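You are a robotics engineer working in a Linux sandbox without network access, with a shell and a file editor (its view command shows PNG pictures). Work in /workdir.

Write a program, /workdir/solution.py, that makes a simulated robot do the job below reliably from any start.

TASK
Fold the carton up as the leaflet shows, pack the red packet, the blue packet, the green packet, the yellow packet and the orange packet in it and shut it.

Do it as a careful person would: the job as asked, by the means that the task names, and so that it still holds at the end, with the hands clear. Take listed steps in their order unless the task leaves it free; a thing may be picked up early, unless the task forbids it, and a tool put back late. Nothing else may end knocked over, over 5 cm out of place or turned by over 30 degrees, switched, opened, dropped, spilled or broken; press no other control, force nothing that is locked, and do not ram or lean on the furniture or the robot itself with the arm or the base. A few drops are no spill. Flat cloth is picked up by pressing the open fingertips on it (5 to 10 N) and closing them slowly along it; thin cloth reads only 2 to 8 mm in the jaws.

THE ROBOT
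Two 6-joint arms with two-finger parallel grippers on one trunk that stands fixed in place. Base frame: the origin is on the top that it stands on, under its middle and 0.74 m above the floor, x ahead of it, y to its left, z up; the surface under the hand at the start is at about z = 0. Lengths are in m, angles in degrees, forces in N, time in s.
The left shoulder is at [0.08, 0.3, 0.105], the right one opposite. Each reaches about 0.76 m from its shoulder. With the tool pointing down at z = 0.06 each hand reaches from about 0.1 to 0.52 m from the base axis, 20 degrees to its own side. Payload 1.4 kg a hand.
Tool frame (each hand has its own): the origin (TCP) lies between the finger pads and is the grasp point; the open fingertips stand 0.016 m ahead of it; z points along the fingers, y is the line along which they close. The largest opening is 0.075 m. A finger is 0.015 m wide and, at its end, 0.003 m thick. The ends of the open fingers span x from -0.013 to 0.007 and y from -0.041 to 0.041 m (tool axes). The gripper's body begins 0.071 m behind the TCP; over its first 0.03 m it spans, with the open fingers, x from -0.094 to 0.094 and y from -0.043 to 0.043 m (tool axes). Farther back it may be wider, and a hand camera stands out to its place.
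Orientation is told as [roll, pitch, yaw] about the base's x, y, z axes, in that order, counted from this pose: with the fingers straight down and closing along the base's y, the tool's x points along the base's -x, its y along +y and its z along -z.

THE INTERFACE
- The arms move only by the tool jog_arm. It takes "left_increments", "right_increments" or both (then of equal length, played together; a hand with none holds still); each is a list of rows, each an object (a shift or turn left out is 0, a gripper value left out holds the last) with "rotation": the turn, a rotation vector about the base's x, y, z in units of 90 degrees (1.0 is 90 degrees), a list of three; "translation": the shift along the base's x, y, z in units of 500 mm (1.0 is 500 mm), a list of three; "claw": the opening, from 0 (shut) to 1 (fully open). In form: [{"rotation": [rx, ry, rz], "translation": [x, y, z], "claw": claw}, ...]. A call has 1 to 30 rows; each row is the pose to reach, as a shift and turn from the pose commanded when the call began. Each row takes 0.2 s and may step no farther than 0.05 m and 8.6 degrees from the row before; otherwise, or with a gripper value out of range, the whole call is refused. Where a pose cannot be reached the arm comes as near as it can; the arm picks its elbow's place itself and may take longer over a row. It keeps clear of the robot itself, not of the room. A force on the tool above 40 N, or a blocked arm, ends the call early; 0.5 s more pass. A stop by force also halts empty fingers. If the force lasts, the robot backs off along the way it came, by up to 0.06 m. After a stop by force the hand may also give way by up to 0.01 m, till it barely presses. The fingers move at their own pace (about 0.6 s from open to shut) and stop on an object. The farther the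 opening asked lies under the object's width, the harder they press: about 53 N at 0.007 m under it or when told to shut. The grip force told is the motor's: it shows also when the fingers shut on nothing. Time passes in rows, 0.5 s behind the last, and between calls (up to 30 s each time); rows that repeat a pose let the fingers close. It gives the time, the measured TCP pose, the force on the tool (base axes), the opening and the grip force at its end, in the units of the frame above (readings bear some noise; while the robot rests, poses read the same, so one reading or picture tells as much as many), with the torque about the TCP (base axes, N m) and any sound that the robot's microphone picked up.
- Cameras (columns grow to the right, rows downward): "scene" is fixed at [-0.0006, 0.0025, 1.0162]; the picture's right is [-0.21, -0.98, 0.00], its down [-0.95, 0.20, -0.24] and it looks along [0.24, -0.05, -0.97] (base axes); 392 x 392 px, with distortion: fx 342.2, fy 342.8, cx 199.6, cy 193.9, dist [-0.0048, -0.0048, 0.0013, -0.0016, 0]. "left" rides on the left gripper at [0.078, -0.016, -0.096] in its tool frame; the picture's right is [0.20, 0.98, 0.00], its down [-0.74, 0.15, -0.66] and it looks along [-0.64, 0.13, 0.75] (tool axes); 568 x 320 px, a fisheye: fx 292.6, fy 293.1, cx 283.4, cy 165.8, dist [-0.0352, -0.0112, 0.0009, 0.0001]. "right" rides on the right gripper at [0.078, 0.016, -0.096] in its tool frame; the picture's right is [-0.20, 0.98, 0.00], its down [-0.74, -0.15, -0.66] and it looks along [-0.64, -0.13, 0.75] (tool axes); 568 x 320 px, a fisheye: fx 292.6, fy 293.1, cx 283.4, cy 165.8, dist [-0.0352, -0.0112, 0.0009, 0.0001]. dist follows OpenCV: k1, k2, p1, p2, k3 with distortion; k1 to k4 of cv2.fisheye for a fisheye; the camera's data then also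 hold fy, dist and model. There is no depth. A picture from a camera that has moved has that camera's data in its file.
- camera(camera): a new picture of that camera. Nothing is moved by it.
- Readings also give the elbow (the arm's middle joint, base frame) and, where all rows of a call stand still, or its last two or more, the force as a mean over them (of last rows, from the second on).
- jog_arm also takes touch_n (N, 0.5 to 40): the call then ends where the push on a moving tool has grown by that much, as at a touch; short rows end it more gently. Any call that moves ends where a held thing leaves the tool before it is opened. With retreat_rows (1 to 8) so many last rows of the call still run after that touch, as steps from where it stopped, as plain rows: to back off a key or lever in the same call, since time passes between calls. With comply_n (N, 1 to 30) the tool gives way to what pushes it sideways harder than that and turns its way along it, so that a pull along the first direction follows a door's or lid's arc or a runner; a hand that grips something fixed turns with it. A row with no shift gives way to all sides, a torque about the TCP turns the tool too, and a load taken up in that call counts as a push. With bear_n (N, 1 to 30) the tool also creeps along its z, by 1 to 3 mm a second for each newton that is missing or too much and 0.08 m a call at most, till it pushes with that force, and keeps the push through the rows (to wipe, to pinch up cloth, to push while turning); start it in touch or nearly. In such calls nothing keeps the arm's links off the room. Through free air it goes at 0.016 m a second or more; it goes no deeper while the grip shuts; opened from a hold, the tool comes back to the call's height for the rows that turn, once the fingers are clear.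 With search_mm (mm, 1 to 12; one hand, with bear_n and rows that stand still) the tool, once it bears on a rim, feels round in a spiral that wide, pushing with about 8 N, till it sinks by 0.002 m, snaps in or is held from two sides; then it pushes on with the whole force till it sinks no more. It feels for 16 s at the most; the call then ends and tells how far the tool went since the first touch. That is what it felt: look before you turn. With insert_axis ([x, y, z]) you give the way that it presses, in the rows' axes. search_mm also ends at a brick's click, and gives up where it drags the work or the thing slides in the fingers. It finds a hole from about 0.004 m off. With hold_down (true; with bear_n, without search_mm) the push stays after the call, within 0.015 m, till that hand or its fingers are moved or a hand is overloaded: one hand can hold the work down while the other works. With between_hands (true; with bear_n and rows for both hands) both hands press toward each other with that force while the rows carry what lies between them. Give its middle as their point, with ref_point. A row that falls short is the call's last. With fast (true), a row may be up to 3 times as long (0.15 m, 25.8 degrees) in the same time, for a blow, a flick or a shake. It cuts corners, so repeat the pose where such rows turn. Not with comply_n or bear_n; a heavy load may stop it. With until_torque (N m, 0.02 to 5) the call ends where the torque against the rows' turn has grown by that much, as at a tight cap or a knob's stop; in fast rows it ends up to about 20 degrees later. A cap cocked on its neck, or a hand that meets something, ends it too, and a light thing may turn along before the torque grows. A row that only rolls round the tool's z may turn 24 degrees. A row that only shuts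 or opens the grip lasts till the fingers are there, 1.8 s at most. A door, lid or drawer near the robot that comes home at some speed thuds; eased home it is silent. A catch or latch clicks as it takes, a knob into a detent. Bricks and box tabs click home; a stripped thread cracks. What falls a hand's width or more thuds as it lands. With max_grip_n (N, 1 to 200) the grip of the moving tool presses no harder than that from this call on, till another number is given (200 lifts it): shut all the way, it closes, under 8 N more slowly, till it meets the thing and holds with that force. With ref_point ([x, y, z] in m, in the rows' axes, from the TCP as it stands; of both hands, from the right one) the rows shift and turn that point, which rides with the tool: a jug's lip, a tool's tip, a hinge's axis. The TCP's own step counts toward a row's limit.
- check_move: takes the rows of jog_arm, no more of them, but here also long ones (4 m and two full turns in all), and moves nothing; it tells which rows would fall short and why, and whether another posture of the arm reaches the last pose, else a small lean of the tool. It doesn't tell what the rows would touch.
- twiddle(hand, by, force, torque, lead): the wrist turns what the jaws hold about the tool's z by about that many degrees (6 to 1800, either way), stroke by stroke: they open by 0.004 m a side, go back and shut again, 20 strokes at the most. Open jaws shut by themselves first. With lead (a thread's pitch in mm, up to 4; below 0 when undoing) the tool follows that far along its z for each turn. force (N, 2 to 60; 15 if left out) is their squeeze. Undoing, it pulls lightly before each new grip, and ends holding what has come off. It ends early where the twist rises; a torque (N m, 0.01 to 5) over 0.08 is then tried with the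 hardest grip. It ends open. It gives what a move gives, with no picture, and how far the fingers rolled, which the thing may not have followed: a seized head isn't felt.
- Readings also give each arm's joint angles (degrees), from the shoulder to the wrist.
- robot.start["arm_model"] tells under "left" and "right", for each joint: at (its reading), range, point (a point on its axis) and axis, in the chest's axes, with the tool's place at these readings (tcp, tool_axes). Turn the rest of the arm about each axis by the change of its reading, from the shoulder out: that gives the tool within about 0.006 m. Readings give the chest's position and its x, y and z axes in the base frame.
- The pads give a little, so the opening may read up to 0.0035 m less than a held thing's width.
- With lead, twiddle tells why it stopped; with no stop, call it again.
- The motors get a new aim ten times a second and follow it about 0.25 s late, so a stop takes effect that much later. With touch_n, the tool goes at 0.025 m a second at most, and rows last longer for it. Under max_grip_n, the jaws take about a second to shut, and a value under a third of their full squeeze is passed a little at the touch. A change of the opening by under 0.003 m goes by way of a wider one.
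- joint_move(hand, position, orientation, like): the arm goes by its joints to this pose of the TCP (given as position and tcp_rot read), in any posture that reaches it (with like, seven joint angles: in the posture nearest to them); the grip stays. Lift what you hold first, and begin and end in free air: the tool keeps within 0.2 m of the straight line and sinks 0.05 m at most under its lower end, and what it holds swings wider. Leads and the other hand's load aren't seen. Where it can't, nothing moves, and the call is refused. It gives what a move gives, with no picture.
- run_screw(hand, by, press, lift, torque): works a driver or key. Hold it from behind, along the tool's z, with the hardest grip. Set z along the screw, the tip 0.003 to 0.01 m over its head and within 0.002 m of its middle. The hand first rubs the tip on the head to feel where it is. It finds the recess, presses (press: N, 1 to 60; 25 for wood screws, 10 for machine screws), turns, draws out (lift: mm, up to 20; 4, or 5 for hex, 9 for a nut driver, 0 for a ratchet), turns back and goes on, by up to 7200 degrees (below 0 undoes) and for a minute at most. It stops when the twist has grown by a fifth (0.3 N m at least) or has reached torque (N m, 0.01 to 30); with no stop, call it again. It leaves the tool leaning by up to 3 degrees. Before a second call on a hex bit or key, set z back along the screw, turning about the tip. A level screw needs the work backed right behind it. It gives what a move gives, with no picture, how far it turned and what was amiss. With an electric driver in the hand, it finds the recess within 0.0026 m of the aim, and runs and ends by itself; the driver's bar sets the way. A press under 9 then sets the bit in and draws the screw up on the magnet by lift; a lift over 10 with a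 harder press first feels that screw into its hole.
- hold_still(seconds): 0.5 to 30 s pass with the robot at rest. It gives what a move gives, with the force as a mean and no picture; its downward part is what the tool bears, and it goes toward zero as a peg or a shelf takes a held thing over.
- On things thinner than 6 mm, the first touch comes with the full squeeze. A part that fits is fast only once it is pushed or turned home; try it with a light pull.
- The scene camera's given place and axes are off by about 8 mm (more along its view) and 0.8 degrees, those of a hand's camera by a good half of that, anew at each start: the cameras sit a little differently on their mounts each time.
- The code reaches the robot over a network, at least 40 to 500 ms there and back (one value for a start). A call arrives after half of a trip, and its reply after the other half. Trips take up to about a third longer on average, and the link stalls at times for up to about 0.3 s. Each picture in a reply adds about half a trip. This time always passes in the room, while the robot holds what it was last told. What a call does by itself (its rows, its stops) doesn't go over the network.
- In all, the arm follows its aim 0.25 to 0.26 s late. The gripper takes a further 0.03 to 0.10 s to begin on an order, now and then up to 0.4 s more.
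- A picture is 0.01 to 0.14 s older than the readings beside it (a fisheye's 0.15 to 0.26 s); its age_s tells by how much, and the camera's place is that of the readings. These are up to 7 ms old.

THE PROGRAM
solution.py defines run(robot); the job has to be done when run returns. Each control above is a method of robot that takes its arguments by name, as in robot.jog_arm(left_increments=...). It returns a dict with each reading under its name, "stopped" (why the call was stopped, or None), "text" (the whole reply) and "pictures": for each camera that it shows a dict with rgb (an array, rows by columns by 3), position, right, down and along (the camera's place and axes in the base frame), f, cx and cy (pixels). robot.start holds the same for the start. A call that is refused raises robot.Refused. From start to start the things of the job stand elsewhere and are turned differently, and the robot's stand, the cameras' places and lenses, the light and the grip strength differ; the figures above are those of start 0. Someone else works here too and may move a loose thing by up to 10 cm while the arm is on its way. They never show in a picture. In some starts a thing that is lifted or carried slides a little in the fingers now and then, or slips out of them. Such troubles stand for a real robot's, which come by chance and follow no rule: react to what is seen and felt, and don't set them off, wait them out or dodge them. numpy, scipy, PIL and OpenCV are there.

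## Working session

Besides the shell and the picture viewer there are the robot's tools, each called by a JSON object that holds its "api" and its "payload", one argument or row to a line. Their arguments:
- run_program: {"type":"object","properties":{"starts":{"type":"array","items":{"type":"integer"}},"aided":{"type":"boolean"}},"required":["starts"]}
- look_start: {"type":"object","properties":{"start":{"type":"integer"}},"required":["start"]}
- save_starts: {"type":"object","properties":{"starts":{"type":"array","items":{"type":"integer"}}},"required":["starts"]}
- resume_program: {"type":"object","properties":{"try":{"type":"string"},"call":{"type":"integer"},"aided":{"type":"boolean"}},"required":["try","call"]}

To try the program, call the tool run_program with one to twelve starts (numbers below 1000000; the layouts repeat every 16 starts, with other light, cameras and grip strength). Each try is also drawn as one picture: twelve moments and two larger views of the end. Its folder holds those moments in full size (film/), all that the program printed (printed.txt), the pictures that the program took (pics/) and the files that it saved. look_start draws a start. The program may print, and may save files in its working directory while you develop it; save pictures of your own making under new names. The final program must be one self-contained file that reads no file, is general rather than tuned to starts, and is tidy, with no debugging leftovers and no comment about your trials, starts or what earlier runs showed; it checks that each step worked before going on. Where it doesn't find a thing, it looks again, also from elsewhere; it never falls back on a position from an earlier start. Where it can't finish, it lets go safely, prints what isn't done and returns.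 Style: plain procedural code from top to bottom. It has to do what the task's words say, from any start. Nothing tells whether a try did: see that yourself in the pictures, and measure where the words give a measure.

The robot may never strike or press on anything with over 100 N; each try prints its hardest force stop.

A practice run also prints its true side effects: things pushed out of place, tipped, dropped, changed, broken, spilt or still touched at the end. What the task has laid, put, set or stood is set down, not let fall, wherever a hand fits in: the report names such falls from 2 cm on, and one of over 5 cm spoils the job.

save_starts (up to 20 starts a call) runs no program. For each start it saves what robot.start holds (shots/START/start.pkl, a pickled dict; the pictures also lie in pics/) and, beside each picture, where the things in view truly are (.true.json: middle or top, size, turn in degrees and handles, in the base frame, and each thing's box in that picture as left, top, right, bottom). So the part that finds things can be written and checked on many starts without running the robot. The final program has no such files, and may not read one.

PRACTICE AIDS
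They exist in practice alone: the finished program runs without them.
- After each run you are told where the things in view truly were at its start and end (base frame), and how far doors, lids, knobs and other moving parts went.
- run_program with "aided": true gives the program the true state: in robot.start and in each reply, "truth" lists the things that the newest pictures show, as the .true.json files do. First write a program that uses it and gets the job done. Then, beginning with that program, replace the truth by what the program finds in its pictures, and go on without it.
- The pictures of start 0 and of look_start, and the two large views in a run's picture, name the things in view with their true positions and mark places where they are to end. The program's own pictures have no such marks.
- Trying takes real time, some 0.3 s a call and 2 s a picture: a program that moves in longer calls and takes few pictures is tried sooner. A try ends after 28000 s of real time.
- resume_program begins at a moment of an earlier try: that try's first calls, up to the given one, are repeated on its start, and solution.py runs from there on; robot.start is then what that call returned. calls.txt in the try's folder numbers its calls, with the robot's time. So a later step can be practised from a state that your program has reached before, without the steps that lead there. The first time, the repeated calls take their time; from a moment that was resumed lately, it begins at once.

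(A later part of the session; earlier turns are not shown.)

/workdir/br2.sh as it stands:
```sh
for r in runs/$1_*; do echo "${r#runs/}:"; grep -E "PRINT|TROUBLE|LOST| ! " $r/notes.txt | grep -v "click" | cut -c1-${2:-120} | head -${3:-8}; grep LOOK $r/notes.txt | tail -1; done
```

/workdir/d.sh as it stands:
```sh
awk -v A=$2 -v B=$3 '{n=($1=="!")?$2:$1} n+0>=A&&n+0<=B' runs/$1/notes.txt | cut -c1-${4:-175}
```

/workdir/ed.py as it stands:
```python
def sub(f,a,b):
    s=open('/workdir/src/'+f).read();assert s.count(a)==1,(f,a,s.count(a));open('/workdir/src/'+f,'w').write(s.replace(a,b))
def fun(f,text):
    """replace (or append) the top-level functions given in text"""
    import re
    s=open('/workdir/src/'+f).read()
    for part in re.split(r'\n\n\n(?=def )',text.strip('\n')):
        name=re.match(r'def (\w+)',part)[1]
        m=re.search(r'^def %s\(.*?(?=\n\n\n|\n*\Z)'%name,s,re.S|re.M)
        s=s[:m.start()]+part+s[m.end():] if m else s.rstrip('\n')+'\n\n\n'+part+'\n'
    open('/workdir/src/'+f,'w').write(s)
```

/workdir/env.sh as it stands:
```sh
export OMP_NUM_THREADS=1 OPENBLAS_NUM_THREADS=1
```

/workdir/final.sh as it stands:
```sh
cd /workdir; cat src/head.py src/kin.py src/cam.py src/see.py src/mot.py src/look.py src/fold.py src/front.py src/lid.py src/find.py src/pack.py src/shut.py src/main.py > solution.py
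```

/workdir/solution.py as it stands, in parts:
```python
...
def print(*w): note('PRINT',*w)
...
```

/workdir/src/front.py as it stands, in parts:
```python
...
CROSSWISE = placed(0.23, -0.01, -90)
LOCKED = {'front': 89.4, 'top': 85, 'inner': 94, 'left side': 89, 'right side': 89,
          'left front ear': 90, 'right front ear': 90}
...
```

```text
truly, parts that move: carton right lid wing turns from 90 (shut) to 0 (open) degrees: 0 at the start, 0 to 156.4 on the way, 92.3 at the end; carton right back ear turns from 90 (shut) to 0 (open) degrees: 0 at the start, -29.1 to 152.1 on the way, 89.4 at the end; carton left lid wing turns from 90 (shut) to 0 (open) degrees: 0 at the start, 0 to 159.2 on the way, 94.2 at the end; carton right side turns from 90 (shut) to 0 (open) degrees: 0 at the start, 0 to 147 on the way, 89.7 at the end; carton left back ear turns from 90 (shut) to 0 (open) degrees: 0 at the start, -29.6 to 152.5 on the way, 89.4 at the end; carton lid turns from 90 (shut) to 0 (open) degrees: -0 at the start, -1 to 95.2 on the way, 95.2 at the end; carton left side turns from 90 (shut) to 0 (open) degrees: 0 at the start, 0 to 147.1 on the way, 90.5 at the end; carton left front ear turns from 90 (shut) to 0 (open) degrees: -0 at the start, -29.6 to 153.1 on the way, 89.6 at the end

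start 412: the program ran to its end; ended at 830 s after 345 calls; force stops 0; side effects: none; picture: runs/081_start412/film.png
truly, at the start (base frame, m): carton middle [0.163, 0.011, 0.002], turned -101.0 degrees; red packet middle [0.307, 0.41, 0.019], turned -23.0 degrees; blue packet middle [0.231, 0.383, 0.018], turned -23.0 degrees; green packet middle [0.264, 0.309, 0.019], turned -23.0 degrees; yellow packet middle [0.248, -0.343, 0.018], turned 118.0 degrees; orange packet middle [0.299, -0.27, 0.018], turned 118.0 degrees; right order board middle [0.273, -0.306, 0.005], turned 28.0 degrees; left order board middle [0.258, 0.371, 0.005], turned -113.0 degrees; carton right lid wing middle [0.317, -0.128, 0.002], turned to 0.0 degrees (shut 90.0, open 0.0); carton left lid wing middle [0.356, 0.085, 0.002], turned to 0.0 degrees (shut 90.0, open 0.0); carton left back ear middle [0.272, 0.111, 0.002], turned to 0.0 degrees (shut 90.0, open 0.0); carton right back ear middle [0.229, -0.122, 0.002], turned to 0.0 degrees (shut 90.0, open 0.0); carton lid flap middle [0.412, -0.035, 0.002], turned to 0.0 degrees (shut 90.0, open 0.0); carton left side middle [0.185, 0.128, 0.002], turned to 0.0 degrees (shut 90.0, open 0.0); carton leaflet middle [0.562, -0.045, 0.133], turned -100.0 degrees; carton lid middle [0.334, -0.021, 0.002], turned to -0.0 degrees (shut 90.0, open 0.0)
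truly, at the end (base frame, m): right order board middle [0.273, -0.306, 0.005], turned 28.0 degrees; left order board middle [0.258, 0.372, 0.005], turned -113.0 degrees; carton wall top middle [0.27, 0.083, 0.047], turned to 81.8 degrees (shut 90.0, open 0.0); carton front wall middle [0.269, 0.086, 0.024], turned to 89.4 degrees (shut 90.0, open 0.0); carton inner wall middle [0.27, 0.079, 0.025], turned to 97.2 degrees (shut 90.0, open 0.0); carton back wall middle [0.283, -0.047, 0.024], turned to 87.4 degrees (shut 90.0, open 0.0); carton lid middle [0.277, 0.013, 0.043], turned to 95.6 degrees (shut 90.0, open 0.0); carton left side middle [0.372, 0.03, 0.024], turned to 90.2 degrees (shut 90.0, open 0.0); carton right side middle [0.18, 0.01, 0.024], turned to 89.7 degrees (shut 90.0, open 0.0); carton right lid wing middle [0.186, 0.005, 0.026], turned to 92.7 degrees (shut 90.0, open 0.0); carton leaflet middle [0.563, -0.045, 0.133], turned -100.0 degrees; orange t-shirt middle [0.411, 0.679, 0.035], its own corners (two of the hem, then the upper outer ends) [[0.383, 0.645, 0.006], [0.394, 0.703, 0.005], [0.379, 0.765, 0.005], [0.448, 0.631, 0.005]], the middle of its top edge [0.427, 0.735, 0.026], 20% lying open; blue washing tub middle [0.4, 0.68, 0.035], turned -90.0 degrees
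truly, parts that move: carton right lid wing turns from 90 (shut) to 0 (open) degrees: 0 at the start, 0 to 157 on the way, 92.7 at the end; carton left lid wing turns from 90 (shut) to 0 (open) degrees: 0 at the start, 0 to 158.9 on the way, 94 at the end; carton left back ear turns from 90 (shut) to 0 (open) degrees: 0 at the start, -30 to 150.7 on the way, 89.4 at the end; carton right back ear turns from 90 (shut) to 0 (open) degrees: 0 at the start, -28.5 to 154 on the way, 89.6 at the end; carton lid flap turns from 90 (shut) to 0 (open) degrees: 0 at the start, -18.9 to 114.5 on the way, 84 at the end; carton left side turns from 90 (shut) to 0 (open) degrees: 0 at the start, 0 to 147.2 on the way, 90.2 at the end; carton lid turns from 90 (shut) to 0 (open) degrees: -0 at the start, -1.1 to 95.6 on the way, 95.6 at the end; carton back wall turns from 90 (shut) to 0 (open) degrees: -0 at the start, -1 to 90.6 on the way, 87.4 at the end

start 413: the program ran to its end; ended at 974 s after 355 calls; force stops 0; side effects: none; picture: runs/081_start413/film.png
truly, at the start (base frame, m): carton middle [0.177, -0.131, 0.002], turned -98.0 degrees; red packet middle [0.413, 0.19, 0.019], turned -113.0 degrees; carton inside top [0.179, -0.131, 0.003], turned -98.0 degrees; blue packet middle [0.386, 0.267, 0.018], turned -113.0 degrees; green packet middle [0.312, 0.233, 0.019], turned -113.0 degrees; yellow packet middle [0.203, -0.433, 0.018], turned 74.0 degrees; orange packet middle [0.291, -0.418, 0.018], turned 74.0 degrees; left order board middle [0.374, 0.239, 0.005], turned 157.0 degrees; right order board middle [0.247, -0.425, 0.005], turned -16.0 degrees; carton right back ear middle [0.25, -0.26, 0.002], turned to 0.0 degrees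 (shut 90.0, open 0.0); carton right side middle [0.162, -0.249, 0.002], turned to 0.0 degrees (shut 90.0, open 0.0); orange t-shirt middle [0.411, 0.579, 0.035], its own corners (two of the hem, then the upper outer ends) [[0.383, 0.545, 0.006], [0.394, 0.603, 0.005], [0.379, 0.665, 0.005], [0.448, 0.531, 0.005]], the middle of its top edge [0.427, 0.635, 0.026], 20% lying open; blue washing tub middle [0.4, 0.58, 0.035], turned -90.0 degrees; carton right lid wing middle [0.338, -0.261, 0.002], turned to 0.0 degrees (shut 90.0, open 0.0); carton right front ear middle [0.071, -0.237, 0.002], turned to -0.0 degrees (shut 90.0, open 0.0); carton left back ear middle [0.281, -0.024, 0.002], turned to 0.0 degrees (shut 90.0, open 0.0)
truly, at the end (base frame, m): left order board middle [0.375, 0.243, 0.005], turned 158.0 degrees; right order board middle [0.247, -0.425, 0.005], turned -16.0 degrees; carton wall top middle [0.263, 0.088, 0.047], turned to 82.2 degrees (shut 90.0, open 0.0); carton front wall middle [0.263, 0.091, 0.024], turned to 89.4 degrees (shut 90.0, open 0.0); carton inner wall middle [0.263, 0.084, 0.025], turned to 96.9 degrees (shut 90.0, open 0.0); carton back wall middle [0.279, -0.042, 0.024], turned to 87.4 degrees (shut 90.0, open 0.0); carton lid middle [0.272, 0.018, 0.043], turned to 95.7 degrees (shut 90.0, open 0.0); carton left side middle [0.366, 0.037, 0.024], turned to 90.6 degrees (shut 90.0, open 0.0); carton right side middle [0.175, 0.013, 0.024], turned to 89.8 degrees (shut 90.0, open 0.0); carton right lid wing middle [0.181, 0.008, 0.026], turned to 91.8 degrees (shut 90.0, open 0.0); orange t-shirt middle [0.411, 0.579, 0.035], its own corners (two of the hem, then the upper outer ends) [[0.383, 0.545, 0.006], [0.394,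 0.603, 0.005], [0.379, 0.665, 0.005], [0.448, 0.531, 0.005]], the middle of its top edge [0.427, 0.635, 0.026], 20% lying open; blue washing tub middle [0.4, 0.58, 0.035], turned -90.0 degrees; dish cloth middle [0.116, 0.594, 0.0], its own corners [[-0.011, 0.724, 0.001], [-0.016, 0.475, 0.001], [0.237, 0.468, 0.001], [0.241, 0.717, 0.001]], 100% lying open
truly, parts that move: carton right back ear turns from 90 (shut) to 0 (open) degrees: 0 at the start, -29.2 to 151.7 on the way, 89.6 at the end; carton right side turns from 90 (shut) to 0 (open) degrees: 0 at the start, 0 to 147 on the way, 89.8 at the end; carton right lid wing turns from 90 (shut) to 0 (open) degrees: 0 at the start, 0 to 156 on the way, 91.8 at the end; carton right front ear turns from 90 (shut) to 0 (open) degrees: -0 at the start, -29.2 to 152.1 on the way, 89.6 at the end; carton left back ear turns from 90 (shut) to 0 (open) degrees: 0 at the start, -33.3 to 153.1 on the way, 89.4 at the end; carton left side turns from 90 (shut) to 0 (open) degrees: 0 at the start, 0 to 148 on the way, 90.6 at the end; carton left front ear turns from 90 (shut) to 0 (open) degrees: -0 at the start, -33.4 to 153.3 on the way, 89.6 at the end; carton back wall turns from 90 (shut) to 0 (open) degrees: -0 at the start, -1 to 90.6 on the way, 87.4 at the end

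start 415: the program ran to its end; ended at 888 s after 386 calls; force stops 0; side effects: none; picture: runs/081_start415/film.png
truly, at the start (base frame, m): carton middle [0.167, -0.096, 0.002], turned -101.0 degrees; red packet middle [0.362, 0.296, 0.019], turned -27.0 degrees; carton inside top [0.169, -0.096, 0.003], turned -101.0 degrees; blue packet middle [0.284, 0.275, 0.018], turned -27.0 degrees; green packet middle [0.313, 0.198, 0.019], turned -27.0 degrees; yellow packet middle [0.337, -0.433, 0.018], turned -109.0 degrees; orange packet middle [0.248, -0.446, 0.018], turned -109.0 degrees; left order board middle [0.311, 0.261, 0.005], turned -117.0 degrees; right order board middle [0.293, -0.44, 0.005], turned 161.0 degrees; carton right back ear middle [0.231, -0.23, 0.002], turned to 0.0 degrees (shut 90.0, open 0.0); orange t-shirt middle [0.411, 0.579, 0.035], its own corners (two of the hem, then the upper outer ends) [[0.383, 0.545, 0.006], [0.394, 0.603, 0.005], [0.379, 0.665, 0.005], [0.448, 0.531, 0.005]], the middle of its top edge [0.427, 0.635, 0.026], 20% lying open; carton right lid wing middle [0.319, -0.237, 0.002], turned to 0.0 degrees (shut 90.0, open 0.0); blue washing tub middle [0.4, 0.58, 0.035], turned -90.0 degrees; carton right side middle [0.144, -0.213, 0.002], turned to 0.0 degrees (shut 90.0, open 0.0); carton left back ear middle [0.278, 0.003, 0.002], turned to 0.0 degrees (shut 90.0, open 0.0); carton left lid wing middle [0.361, -0.024, 0.002], turned to 0.0 degrees (shut 90.0, open 0.0)
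truly, at the end (base frame, m): left order board middle [0.311, 0.261, 0.005], turned -117.0 degrees; right order board middle [0.293, -0.44, 0.005], turned 161.0 degrees; carton wall top middle [0.26, 0.087, 0.047], turned to 83.2 degrees (shut 90.0, open 0.0); carton front wall middle [0.26, 0.09, 0.024], turned to 89.4 degrees (shut 90.0, open 0.0); carton inner wall middle [0.26, 0.083, 0.025], turned to 95.8 degrees (shut 90.0, open 0.0); carton back wall middle [0.275, -0.043, 0.024], turned to 87.4 degrees (shut 90.0, open 0.0); carton lid middle [0.268, 0.017, 0.043], turned to 95.6 degrees (shut 90.0, open 0.0); carton left side middle [0.363, 0.035, 0.024], turned to 90.6 degrees (shut 90.0, open 0.0); carton right side middle [0.171, 0.013, 0.024], turned to 89.7 degrees (shut 90.0, open 0.0); carton right lid wing middle [0.177, 0.008, 0.026], turned to 92.7 degrees (shut 90.0, open 0.0); orange t-shirt middle [0.411, 0.579, 0.035], its own corners (two of the hem, then the upper outer ends) [[0.383, 0.545, 0.006], [0.394, 0.603, 0.005], [0.379, 0.665, 0.005], [0.448, 0.531, 0.005]], the middle of its top edge [0.427, 0.635, 0.026], 20% lying open; blue washing tub middle [0.4, 0.58, 0.035], turned -90.0 degrees; dish cloth middle [0.116, 0.594, 0.0], its own corners [[-0.011, 0.724, 0.001], [-0.016, 0.475, 0.001], [0.237, 0.468, 0.001], [0.241, 0.717, 0.001]], 100% lying open; carton leaflet middle [0.61, -0.082, 0.133], turned -82.0 degrees
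truly, parts that move: carton right back ear turns from 90 (shut) to 0 (open) degrees: 0 at the start, -33.8 to 152 on the way, 89.6 at the end; carton right lid wing turns from 90 (shut) to 0 (open) degrees: 0 at the start, 0 to 157.5 on the way, 92.7 at the end; carton right side turns from 90 (shut) to 0 (open) degrees: 0 at the start, 0 to 148.1 on the way, 89.7 at the end; carton left back ear turns from 90 (shut) to 0 (open) degrees: 0 at the start, -32.9 to 154 on the way, 89.4 at the end; carton left lid wing turns from 90 (shut) to 0 (open) degrees: 0 at the start, 0 to 158.5 on the way, 93.8 at the end; carton left side turns from 90 (shut) to 0 (open) degrees: 0 at the start, 0 to 147.9 on the way, 90.6 at the end; carton left front ear turns from 90 (shut) to 0 (open) degrees: -0 at the start, -33 to 150.7 on the way, 89.6 at the end; carton front wall turns from 90 (shut) to 0 (open) degrees: -0 at the start, -0 to 90.6 on the way, 89.4 at the end
```

```bash
cd /workdir && sh br2.sh 081 150 6 | head -70; for s in 401 408 415; do echo $s; grep -E ' T=[0-9]+( |$)' runs/081_start$s/notes.txt | grep -v LOOK | sed -E 's/ \|.*//' | cut -c1-90 | tail -9; done
```

```text
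081_start400:
PRINT The carton is folded, packed and shut.
334 LOOK l 0.55 269,21,-83 err -4,-1,0 B=84 L=92(-3) P=85(+2) RW=97(+5) 5s
081_start401:
PRINT The carton is folded, packed and shut.
342 LOOK l 0.58 268,22,-84 err -2,-2,1 B=85 L=90(-5) P=85(+1) RW=97(+4) 5s
081_start402:
   ! 140 jog_arm stopped in row 7 (left hand): the held thing left the tool
PRINT The carton is folded, packed and shut.
351 LOOK l 0.60 267,23,-83 err 4,4,1 B=85 L=90(-6) P=85(+0) RW=97(+4) 5s
081_start403:
   ! 89 jog_arm stopped in row 26 (left hand): the held thing left the tool
PRINT The carton is folded, packed and shut.
360 LOOK l 0.54 269,16,-84 err -8,2,0 B=85 L=90(-5) P=85(+1) RW=96(+4) 4s
081_start405:
PRINT The carton is folded, packed and shut.
363 LOOK l 0.57 267,22,-84 err 6,0,0 B=85 L=91(-5) P=85(+1) RW=97(+4) 5s
081_start407:
   ! 144 jog_arm stopped in row 6 (left hand): the held thing left the tool
PRINT The carton is folded, packed and shut.
352 LOOK l 0.53 269,18,-83 err -3,-2,0 B=84 L=93(-3) P=85(+0) 5s
081_start408:
   ! 143 jog_arm stopped in row 6 (left hand): the held thing left the tool
   ! 271 jog_arm stopped in row 6 (left hand): the held thing left the tool
PRINT packing the green packet: it is not in the fingers
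PRINT The carton is folded, packed and shut.
379 LOOK l 0.57 268,22,-84 err -1,-2,0 T=85(+4) B=85 L=91(-5) P=84(+0) RW=98(+5) 5s
081_start409:
PRINT The carton is folded, packed and shut.
369 LOOK l 0.59 270,17,-82 err -4,-2,0 B=84 L=92(-3) P=85(+0) 4s
081_start411:
   ! 94 jog_arm stopped in row 14 (left hand): the held thing left the tool
PRINT The carton is folded, packed and shut.
351 LOOK l 0.57 271,22,-83 err -4,-1,0 B=83 L=92(-3) P=84(+0) RW=97(+5) 4s
081_start412:
   ! 84 jog_arm stopped in row 22 (left hand): the held thing left the tool
   ! 126 jog_arm stopped in row 13 (left hand): the held thing left the tool
PRINT The carton is folded, packed and shut.
343 LOOK l 0.56 270,19,-84 err -6,-1,0 B=84 L=93(-3) P=84(+0) RW=97(+5) 5s
081_start413:
PRINT The carton is folded, packed and shut.
353 LOOK l 0.53 273,21,-83 err 2,-4,0 B=82 L=94(-1) P=85(+1) RW=97(+5) 4s
081_start415:
   ! 106 jog_arm stopped in row 16 (right hand): the held thing left the tool
   ! 148 jog_arm stopped in row 6 (left hand): the held thing left the tool
PRINT packing the blue packet: it is not under the fingers
PRINT packing the blue packet: it is not in the fingers
PRINT The carton is folded, packed and shut.
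384 LOOK l 0.54 267,22,-84 err 0,-2,-1 B=84 L=92(-3) P=85(+1) RW=98(+5) 5s
401
153 take_front box=233,11,2,267,0 F=90 I=100 T=81
154 raise_back box=260,10,25,-88,21 L=0 T=80
156 raise_back box=263,1,4,-88,2 L=12 P=1 T=81
160 leave_front F=89 I=99 T=80
164 take_front F=90 I=100 T=81
173 leave_front F=89 I=99 L=1 T=80
177 take_front box=276,27,2,253,0 B=43 F=90 I=100 T=81
186 leave_front F=89 I=99 T=80
326 lift_lying_lid box=270,21,1,-85,0 F=89 I=98 LB=91 L=56 RB=91 T=81 red=328,28,13,-83,0 
408
146 latch_front box=239,-1,4,268,2 B=0 F=90 I=110 LF=90 LS=88 RF=90 RS=88 T=70 yel=353,-25
147 latch_front box=239,-1,2,268,0 F=91 I=100 LS=89 RS=89 T=80
148 latch_front box=241,-1,4,268,2 F=90 I=103 T=77 yel=354,-260,18,-26,0
149 latch_front box=240,-1,2,268,0 B=5 F=91 I=102 T=79
166 take_front box=263,7,2,-88,0 B=43 I=101 T=80
175 leave_front I=100 T=79
179 take_front box=274,29,2,254,0 I=101 T=80
188 leave_front F=89 I=100 T=79
192 take_front box=271,27,2,253,0 F=90 L=0 T=80
415
147 latch_front box=235,-10,5,267,3 B=3 F=91 I=88 LF=92 LS=89 RF=92 RS=89 T=77
151 latch_front box=234,-1,4,269,2 B=0 F=90 I=102 LF=90 RF=90 T=78
152 latch_front box=235,-1,2,268,0 F=91 I=98 T=82
154 latch_front box=238,-3,2,268,0 F=91 I=96 T=84
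161 raise_back box=258,12,24,-87,20 I=98 T=83
164 raise_back box=261,4,2,-87,1 L=9 T=84
166 raise_back LB=89 L=1 T=83
171 take_front box=261,6,2,-87,0 F=90 I=97 LB=88 T=84
172 hold_front_at box=271,22,2,254,0 T=83
```

```bash
cd /workdir && sh d.sh 081_start408 264 284 150; echo; grep -n 'PRINT packing' runs/081_start415/notes.txt; grep -B9 -A5 'PRINT packing' runs/081_start415/notes.txt | cut -c1-150; echo; grep latch_front runs/081_start401/notes.txt | cut -c1-170;  grep latch_front runs/081_start407/notes.txt | cut -c1-170; for d in runs/079_start*/ runs/072_start*/; do grep -oE ' T=[0-9]+( |$)' <(grep -v LOOK $d/notes.txt) | tail -1 | tr '\n' ' '; done
```

```text
265 put_in | l 59,403,16 e-2,0,-1 f-3,-1,-1 w45/0
266 put_in gre=248,394,19,-132,0 | l 59,403,16 e-2,-1,-1 f-2,-1,1 w27/23
267 carry gre=248,393,75,-133,0 | l 60,403,73 e-1,-1,1 f0,0,-2 w27/23
268 carry gre=192,-28,72,180,1 | l -1,-20,72 e-4,-1,0 f-1,5,-2 w27/23
270 LOOK l 0.66 193,-17,-1 err -2,-4,-1 T=85(+5) 1s
   ! 271 jog_arm stopped in row 6 (left hand): the held thing left the tool
276 carry gre=191,-25,13,-180,0 | l 1,-18,36 e-1,1,-1 f0,0,-2 w0/0
277 let_go | l 1,-18,90 e0,0,5 f1,1,-2 w15/0
278 let_go | r 64,-274,165 e-1,-1,1 f1,1,-3 w15/0
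280 SEES no green
282 SEES green 0.49 3 189,-25,11,0,0,181,-1 err -2,0,-2,1
284 SEES green 0.85 31 194,-26,5,-1,-1,181,1 err 3,-1,-8,1

168:PRINT packing the blue packet: it is not under the fingers
178:PRINT packing the blue packet: it is not in the fingers
235 put_in red=194,45,13,1,0 | l 6,55,75 e1,0,0 f0,0,-3 w35/0
237 SEES red 0.86 32 199,40,8,1,-1,180,0 err 5,-5,-5,-1
239 SEES blue 0.87 24 286,270,19,0,0,151,0 err 2,-5,1,-2
241 SEES blue 0.93 37 291,272,16,0,0,152,1 err 7,-3,-2,-1
242 feel_top blu=331,236,18,-23,0 | l 96,287,31 e-1,1,-1 f0,0,2 w0/45
243 feel_top | l 97,287,25 e0,1,-1 f0,1,2 w0/45
244 feel_top | l 96,288,19 e-1,1,-1 f-1,-2,2 w0/45
245 feel_top | l 96,288,13 e-1,1,-1 f1,-1,4 w0/45
246 feel_top blu=331,235,18,-23,0 | l 96,288,9 e-1,1,1 f0,-1,5 w0/46
PRINT packing the blue packet: it is not under the fingers
247 let_go blu=329,231,18,-17,0 | l 98,288,87 e2,0,2 f-1,0,-2 w15/0
248 let_go | r 62,-271,157 e-1,0,0 f2,1,2 w67/0
250 SEES blue 0.85 26 334,226,16,-1,-1,163,1 err 5,-5,-2,0
252 SEES blue 0.87 33 331,225,13,1,-1,163,2 err 2,-6,-5,0
253 feel_top | l 136,239,29 e-2,0,-1 f1,1,2 w0/45
254 feel_top | l 136,239,26 e-1,-1,2 f1,1,5 w0/46
258 put_in gre=312,198,19,-27,0 | l 131,240,24 e-6,1,8 f2,2,29 w45/0
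259 put_in blu=332,236,18,-24,0 gre=312,196,19,-26,1 | l 135,237,26 e-2,-3,10 f-1,1,12 w0/29
260 carry gre=312,196,19,-26,0 | l 137,237,73 e-1,-3,1 f0,0,-4 w0/30
PRINT packing the blue packet: it is not in the fingers
261 let_go | l 139,235,87 e2,-2,2 f0,1,-2 w15/0
262 let_go | r 68,-269,163 e0,0,0 f-2,-1,-3 w73/0
264 SEES blue 0.92 36 339,231,18,0,0,155,0 err 7,-5,0,-1
265 feel_top | l 144,247,33 e0,1,-1 f-1,0,2 w0/42
266 feel_top | l 145,246,27 e0,1,-1 f1,-1,2 w0/42

142 latch_front box=236,0,2,268,0 F=88 LF=90 RF=90 T=96 | l -49,46,18 e1,0,-2 f-3,-2,0 w28/1 | r 285,34,160 e1,0,0 f-2,0,-3 w0/41
143 latch_front box=237,-6,7,267,5 B=5 F=91 I=88 LF=92 LS=89 RF=92 RS=89 T=77 | l -53,44,29 e8,0,10 f3,3,5 w17/25
144 latch_front box=234,0,3,268,2 B=0 F=90 I=110 LF=90 LS=88 RF=90 RS=88 T=70 | l -59,47,20 e-2,-2,-4 f3,3,2 w9/33
145 latch_front box=234,1,2,268,0 B=2 F=91 I=100 LS=89 RS=89 T=81 | l -60,43,16 e-3,-5,-6 f-5,-1,12 w13/58
146 latch_front box=234,-1,3,268,2 B=0 F=90 I=102 T=78 | l -59,47,20 e-1,-1,-4 f3,2,0 w9/36
147 latch_front box=234,0,2,268,0 B=2 F=91 I=100 T=80 | l -59,44,16 e-2,-5,-6 f-7,-2,13 w13/57
149 latch_front box=233,10,2,266,0 F=89 I=98 | l -52,48,79 e-2,0,-1 f0,-1,-2 w75/0
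147 latch_front box=238,-7,2,268,0 I=51 RF=90 | l -51,43,19 e5,-1,-1 f-3,-2,0 w28/2 | r 277,31,162 e0,-1,2 f-2,0,-2 w0/40
148 latch_front box=239,-9,6,267,4 B=4 F=91 I=92 LF=92 LS=89 RF=92 RS=89 T=75 | l -57,42,27 e5,1,8 f4,3,3 w17/15
149 latch_front box=235,-5,4,268,2 B=-1 F=90 I=110 LF=90 LS=88 RF=90 RS=88 T=70 | l -60,45,21 e-1,-2,-3 f2,2,0 w9/30
150 latch_front box=236,-3,2,268,0 B=0 F=91 I=100 LS=89 RS=89 T=81 | l -62,42,18 e-3,-4,-4 f-6,-2,14 w13/39
151 latch_front box=236,-6,3,269,1 B=-1 F=90 I=102 T=78 | l -60,44,20 e0,-3,-4 f4,2,0 w9/38
152 latch_front box=237,-4,2,268,0 B=0 F=91 I=97 T=84 | l -62,41,17 e-3,-4,-5 f-7,-3,14 w14/43
154 latch_front box=236,3,2,269,0 F=89 I=95 | l -52,48,81 e1,1,1 f0,-1,-2 w75/0
 T=82   T=82   T=82   T=82   T=82   T=76   T=82   T=86   T=82   T=81   T=83   T=82   T=81   T=82   T=82   T=82   T=82   T=81   T=79  T=81   T=81   T=82   T=81   T=81  
```

```bash
cd /workdir && ls -d runs/079_start*/ | sed -n '6p;8p'; d=$(ls -d runs/079_start*/ | sed -n 8p); grep -E 'crease_top|roll_front|latch_front|rest.* [TI]=' $d/notes.txt | sed -E 's/box=[^ ]* //; s/[LR][FSB]=[0-9]+ //g' | cut -c1-110; echo; grep -E 'crease_top|roll_front|rest.* [TI]=' runs/081_start401/notes.txt | sed -E 's/box=[^ ]* //; s/[LR][FSB]=[0-9]+ //g'| cut -c1-110; cat src/lid.py src/shut.py src/main.py
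```

```text
runs/079_start308/
runs/079_start314/
132 crease_top B=6 LW=1 L=4 yel=303,-283,18,90,1 | l -105,35,14 e0,-4,-2 f-2,-1,2 w26/0 | r 57,-28,-1 e5,-6,-6
133 crease_top F=18 I=12 T=73 yel=303,-283,18,90,0 | l -103,41,21 e10,2,7 f-3,-3,3 w22/2
134 rest I=11 T=74
135 crease_top B=2 F=19 I=1 L=2 T=40 | l -126,39,77 e-1,1,0 f1,0,-3 w30/0 | r 51,-17,69 e-1,4,4 f1,0,-2 w0/44
139 roll_front B=6 F=20 L=4 | l -130,41,42 e1,-2,-1 f-1,1,2 w0/44 | r 57,-32,-2 e5,-9,-7 f-4,0,20 w0/44
146 roll_front F=90 I=35 T=98 | l -47,42,21 e8,0,0 f2,0,6 w37/1
148 latch_front F=89 I=46 T=97 yel=301,-289,18,90,0 | l -48,43,21 e2,0,1 f-2,-2,2 w31/2 | r 280,19,160 e0,-1,0
149 latch_front F=91 I=86 T=78 yel=300,-292,18,90,0 | l -55,41,29 e8,0,10 f2,2,5 w17/23
153 latch_front F=90 I=100 T=81 yel=300,-294,18,90,0 | l -59,43,23 e-3,0,-1 f3,2,3 w9/32
154 latch_front F=91 I=93 T=88 | l -60,41,20 e-2,-2,-2 f-6,-2,14 w13/36
155 latch_front F=89 I=92 T=87 | l -52,45,80 e0,1,0 f0,-1,-2 w75/0

132 crease_top B=2 F=23 L=2 | l -107,43,15 e0,-1,-1 f-2,-2,1 w26/0 | r 56,-18,-2 e6,-2,-7 f-2,1,15 w0/41
133 crease_top F=17 I=12 T=74 | l -104,45,19 e10,1,4 f-2,-2,3 w22/2
134 rest I=11 T=75
135 crease_top F=18 I=1 T=40 | l -127,43,78 e0,0,1 f1,0,-2 w30/0 | r 48,-15,67 e-2,1,2 f1,0,-1 w0/41
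139 roll_front | l -137,43,38 e0,-1,-1 f-1,0,2 w0/44 | r 56,-20,-4 e7,-4,-9 f-3,0,16 w0/41
140 roll_front F=86 I=54 T=83 | l -48,45,20 e12,0,-1 f1,0,5 w37/1
141 rest T=84


# ---------------------------------------------------------------- the back wall and the lid
FOR_WINGS, FOR_LID = placed(0.27, 0.02, -108), placed(0.265, 0.02, -85)


def on_lid(wall, lid, along, off=0):
    """y and z of a point on the lid, seen from the side; off counts outward."""
    return profile((45, wall), (along, wall + lid), (off, wall + lid - 90))


def at_front(box, z=22):
    return spot(facing(box), 'left', 45, 63, z, 0, -5)


def take_front():
    box = carton()
    move(left=[pose(at_front(box, 75), 0.5, pace=0.04), pose(at_front(box)), pose(claw=0.07, rows=3), pose(rows=2)])


def hold_front_at(goal):
    """Slide the tray to the goal by its front wall and keep hold of it. Tells where it has come to lie."""
    take_front()
    move(left=[pose(at_front(goal), rows=4), pose(force=(0, 0, -3), lead=0)])
    expect_at(goal, 4)
    if not look(HANDS) or not lies_at(goal, 0.012, 5) or arms['left']['width'] > 0.0105:
        raise Trouble('the wall has slid in the fingers')
    return carton()


def leave_front():
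    move(left=[pose(claw=1, force=(0, 0, 0), rows=4), pose(), *raised('left', 0.075)])


def raise_back():
    """Tip the tray by its front wall, catch the lid on a finger and push the back wall up against the ears."""
    def behind(site, y, z, lean, gap=75, pitch=0):
        return pose(spot(facing(site), 'right', -25, y, z, lean, pitch, finger=gap / 2), gap / 75)

    box, goal = carton(), placed(0.26, 0, -88)
    tipped = nose_down(goal, 22)
    take_front()
    move(left=[pose(at_front(nose_down(box, 22))), pose(at_front(tipped))], right=behind(tipped, 290, -25, 62))
    move(right=behind(tipped, 228, -28, 62))
    move(left=pose(at_front(goal), force=(0, 0, -3), rows=5), right=behind(goal, *on_lid(35, 0, 108), 58))
    move(right=[behind(goal, *on_lid(wall, lid, 104, 2), lean, 50, -15)
                for wall, lid, lean in ((55, 0, 52), (72, 0, 45), (90, 0, 40), (90, 12, 35))])
    rest(3)
    move(right=[behind(goal, *on_lid(wall, 0, along, 2), 45, 60)
                for wall, along in ((80, 104), (60, 105), (38, 115), (38, 180))])
    leave_front()
    expect_at(goal)
    expect('base', 0, 0.05)
    expect('back', 44)
    expect('lid', 1, 3)


def fold_wing(name, corner):
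    """Take a wing by its corner and twist it in."""
    side, first, rests = SIDE[name.split()[0]], np.clip(bend(name), 12, 72), bend('back') + 0.7 * bend('lid')
    box = hold_front_at(FOR_WINGS)

    def at(wall, angle, along=corner):
        wing = box @ hinged((66.6, 0, 1.5), (0, -1, 0), wall) @ hinged((173, side * 91.9, 1.5), (side, 0, 0), angle)
        R = wing[:3, :3] @ np.array([[0, 0, -1], [-side, 0, 0], [0, side, 0]])
        return frame(R, apply(wing, np.array([along, side * 123, 1.5]) / 1000) - R @ TIP)

    move(right=[pose(at(55, max(50, first), 295), 0.7, pace=0.04),
                pose(at(rests + 2, first + 3, 245)), pose(at(rests, first))])
    move(right=[pose(at(48 if first < 30 else rests, first), 0, rows=4), pose(rows=2),
                *(pose(at(min(40 + a / 3, 60), a)) for a in np.linspace(first + 18, 160, 10))])
    rest(7)
    move(right=[pose(at(58, 140)), pose(at(52, 120)), pose(at(46, 97)), pose(claw=0.25, rows=3), pose(at(46, 90, 295))])
    leave_front()
    expect(name, 88)


def fold_wings():
    for name, edge_on in (('left wing', 1), ('right wing', 0)):
        grips, bars = itertools.cycle((206, 210, 202)), itertools.count(85, -2)
        attempt('folding the ' + name, lambda: fold_wing(name, next(grips)),
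                lambda: bent('left', next(bars), name, first=edge_on))


def fold_flap():
    """Take the lid's flap from its edge and twist it in."""
    wall, start = bend('back') + 0.7 * bend('lid'), bend('flap')
    site = facing(hold_front_at(FOR_LID))

    def at(wall, angle, out=14):
        return spot(site, 'right', 0, *profile((168, wall), (out, wall + angle)), 90 - wall - angle, -20)

    move(right=[pose(at(wall, min(start, 25), 55), 0.8, pace=0.04), pose(at(wall, start))])
    twist = [pose(at(*angles)) for angles in np.linspace((wall, start), (18, 108), 6)[1:]]
    move(right=[pose(claw=0, rows=4), pose(rows=2), *twist])
    rest(3)
    move(right=[pose(at(22, 75)), pose(at(30, 55), 0.2, rows=3), pose(at(40, 35, 20), 0.7), pose(at(40, 25, 55))])
    leave_front()
    expect('back', 27)
    expect('flap', 60)


def fold_lid():
    attempt('raising the back wall', raise_back, lambda: bent('left', 34, 'back'))
    fold_wings()
    attempt('folding the flap', fold_flap, lambda: bent('left', 50, 'flap', 'back'))


# ---------------------------------------------------------------- shutting
LID_SHAPES = {'back': (88, 72, 55, 45, 25),
              'lid': (93, 50, 45, 15, 0),
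              'flap': (85, 62, 62, 62, 62)}


def insist(hand, way, tolerance=0.0025, most=9):
    """Bear on harder or softer till the loaded hand has come as far along this way as its aim."""
    for _ in range(3):
        miss = (apply(arms[hand]['aim'], TIP) - tip(hand)) @ way
        if abs(miss) < tolerance:
            return
        J = jacobian(hand, arms[hand]['read'])[:3]
        force = arms[hand]['force'][:3] + np.linalg.solve(J / STIFFNESS @ J.T + 0.0003 * np.eye(3), miss * way)
        move(**{hand: pose(force=force * min(1, most / np.linalg.norm(force)))})


def lid_slope():
    """How far the lid has come over from upright."""
    return bend('back') + bend('lid') - 90


def behind_lid(wall, angle, along, lean, gap=0, inward=0, down=0):
    """The right hand's upper finger on the outside of the lid; with the hand open, the lower one backs the box."""
    site, pitch = facing(carton()), np.interp(wall, (30, 90), (8, -4))
    T = spot(site, 'right', 0, *on_lid(wall, angle, along, 3), lean, pitch, finger=-gap / 2 - 1)
    return pose(T, gap / 75, toward(site, 'right', 0, -inward, -down))


def before_lid(y, z, lean=45, inward=0, down=0, **more):
    site = facing(carton())
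    return pose(spot(site, 'left', 0, y, z, lean, -8), 0, toward(site, 'left', 0, -inward, -down), **more)


def on_flap(lid, flap, off=3, **more):
    y, z = profile((45, 90), (123, 90 + lid), (21, 90 + lid + flap), (off, lid + flap))
    return before_lid(-y, z, **more)


def lift_lying_lid():
    """Hold the front wall down, get under the lid and lead it over."""
    bring_box(FOR_LID)
    below = min(bend('back') + 0.7 * bend('lid'), 45) - 9
    move(left=[before_lid(70, 80, 55), before_lid(64, 58, 55), before_lid(64, 50, 55),
               before_lid(64, 50, 55, 1, 7, lead=0, rows=2)],
         right=[behind_lid(38, 0, 200, 30), behind_lid(below + 6, 0, 165, 50), behind_lid(below, 0, 145, 60)])
    move(right=[behind_lid(below, 0, 98, 60), behind_lid(45, 0, 98, 62), behind_lid(65, 0, 80, 60),
                behind_lid(85, 0, 60, 55, 0, 1), behind_lid(90, 15, 58, 50, 20, 2)])
    move(right=[behind_lid(90, 35, 59, 45, 45, 2, 1), behind_lid(90, 50, 60, 42, 70, 2, 1),
                behind_lid(90, 63, 60, 42, 75, 3, 2.5)])


def tip_standing_lid():
    """Push the back wall up before touching a lid that is bent already, or its wings come down on the ears."""
    def behind_wall(y, lean, inward=0):
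        return pose(spot(site, 'right', 0, y, 31, lean, -4, finger=38.5), 1, toward(site, 'right', 0, -inward, 0))

    if not lies_at(FOR_LID, 0.02, 8):
        hold_front_at(FOR_LID)
        leave_front()
    site = facing(carton())
    move(left=[before_lid(90, 75, 55), before_lid(80, 33, 55), before_lid(72, 33, 55)],
         right=[above(behind_wall(170, 45)['aim'], 0.1, 1), behind_wall(150, 64), behind_wall(92, 78)])
    move(left=[before_lid(70, 33, 55, 4, rows=3), before_lid(70, 33, 55, 5, rows=3)],
         right=[behind_wall(78, 78, 4), behind_wall(70, 76, 6), behind_wall(70, 60, 6)])
    move(left=[before_lid(71, 33, 55, 1), before_lid(80, 40, 55)], right=behind_lid(90, 63, 60, 42, 75, 3, 2.5))


def bring_lid_over():
    """Bring the lid over till the flap hangs above the front wall."""
    (lift_lying_lid if lid_slope() < -20 else tip_standing_lid)()
    box = carton()
    if astray('right') > 0.014:
        raise Trouble('the lid is caught on something')
    move(left=[before_lid(72, 55, 55), before_lid(100, 65), before_lid(100, 85)],
         right=pose(force=toward(facing(box), 'right', 0, -2, -3), lead=0))
    expect('back', 89, 2)
    expect('lid', 61, 4)
    if not look(HANDS, ['flap']) or not lies_at(box, 0.02, 10):
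        raise Trouble('the box has not stayed between the hands')


def tuck_flap():
    """Bend the flap in and keep it so, following the lid, till it has come down behind the front wall."""
    site, flap, seen, high = facing(carton()), bend('flap') - 3, lid_slope(), tip('right')[2]
    felt = lambda: seen + 1300 * (high - tip('right')[2])
    move(left=[on_flap(seen + 2, flap - 5, 20), on_flap(seen + 2, flap)])
    move(left=[on_flap(seen + 2, 75, inward=1, down=1), on_flap(seen + 2, 95, inward=3)])
    move(left=on_flap(felt() + 3, 120, 0, inward=4, lean=50), right=pose(force=toward(site, 'right', 0, -5, -4)))
    insist('left', site[:3, 1])
    for aim in (69, 75, 81, 85, 88):
        move(left=on_flap(min(felt() + 5, 77), np.interp(felt(), (66, 74), (118, 112)), 0, inward=4, down=1, lean=47),
             right=behind_lid(90, aim, 62, 75 - aim / 2, 75, 3.3, 3))
        if felt() > 75:
            move(left=before_lid(90, 60), right=behind_lid(90, max(aim, 82), 62, 35, 75, 0, 3))
            return
    raise Trouble('the lid does not come down')


def press_lid():
    site = facing(carton())
    move(right=[behind_lid(90, 85, 63, 33, 75, 0, 4), behind_lid(90, 91, 64, 30, 75, 0, 7)])
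    rest(3)
    world['lid home'] = tip('right')[2] < 0.03
    move(left=before_lid(120, 90),
         right=[behind_lid(90, 85, 55, 30, 75), pose(spot(site, 'right', 0, 130, 120, 30, -8))])


def shut_lid():
    world['lid home'] = False
    if lid_slope() < 78:
        bring_lid_over()
        tuck_flap()
    else:
        move(left=parked('left'), right=[above(behind_lid(90, 85, 55, 30, 75)['aim'], 0.11, 1), pose()])
    press_lid()


def is_shut():
    """The hand has felt the lid go home, and it shows so from one of the views."""
    for first in range(len(FAR_VIEWS)):
        inspect('left', shapes=LID_SHAPES, first=first)
        if not world['lid home']:
            break
        if bend('back') > 78 and lid_slope() > 81:
            return True
    return False


# ---------------------------------------------------------------- the job
def get_ready():
    find_carton()
    place_blank(0.012)
    calibrate()


def shut_box():
    attempt('shutting the lid', shut_lid, is_shut)


def run(robot):
    steps = [('finding the blank', get_ready),
             *((f'raising the {hand} side wall', raise_side, hand) for hand in HANDS),
             ('folding the ears', fold_ears),
             ('locking the front wall', close_front),
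             ('folding the back wall, the wings and the flap', fold_lid),
             *((f'packing the {name} packet', pack_packet, name) for name in SIZES),
             ('shutting the lid', shut_box)]
    begin(robot)
    for k, (_, step, *arguments) in enumerate(steps):
        try:
            step(*arguments)
        except (Trouble, Unfinished) as reason:
            print(f'Stopped: {reason}. Not done:', ', '.join(what for what, *_ in steps[k:]))
            let_go()
            break
    else:
        print('The carton is folded, packed and shut.')
    go_look('left', PARKED, 1)
```

```bash
cd /workdir && . ./env.sh && python3 - <<'E'
from ed import *
sub('main.py',"except (Trouble, Unfinished) as reason:","except Exception as reason:")
sub('front.py',"'top': 85, 'inner': 94","'top': 83, 'inner': 96")
E
sh final.sh && cp -r src old/src_082 && cp solution.py old/solution_082.py && python3 - <<'E'
import ast,re,collections
s=open('solution.py').read();t=ast.parse(s)
print(len(s.splitlines()),'lines; long:',[i+1 for i,l in enumerate(s.splitlines()) if len(l)>120])
used=collections.Counter(n.id for n in ast.walk(t) if isinstance(n,ast.Name) and isinstance(n.ctx,ast.Load))
defs=[n.name for n in t.body if isinstance(n,(ast.FunctionDef,ast.ClassDef))]+[x.id for n in t.body if isinstance(n,ast.Assign) for g in n.targets for x in ast.walk(g) if isinstance(x,ast.Name)]
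print('unused',[d for d in defs if not used[d]],'twice',[d for d,c in collections.Counter(defs).items() if c>1])
for f in ast.walk(t):
    if isinstance(f,ast.FunctionDef):
        L={n.id for n in ast.walk(f) if isinstance(n,ast.Name) and isinstance(n.ctx,ast.Load)}
        S={n.id for n in ast.walk(f) if isinstance(n,ast.Name) and isinstance(n.ctx,ast.Store)}|{a.arg for a in f.args.args}
        if S-L-{'_'}: print(f.name,S-L-{'_'})
print(re.findall(r'.*(?:truth|open\(|pickle|trial|start \d).*',s))
import solution
E
```

```text
1653 lines; long: []
unused ['run'] twice []
[]
```

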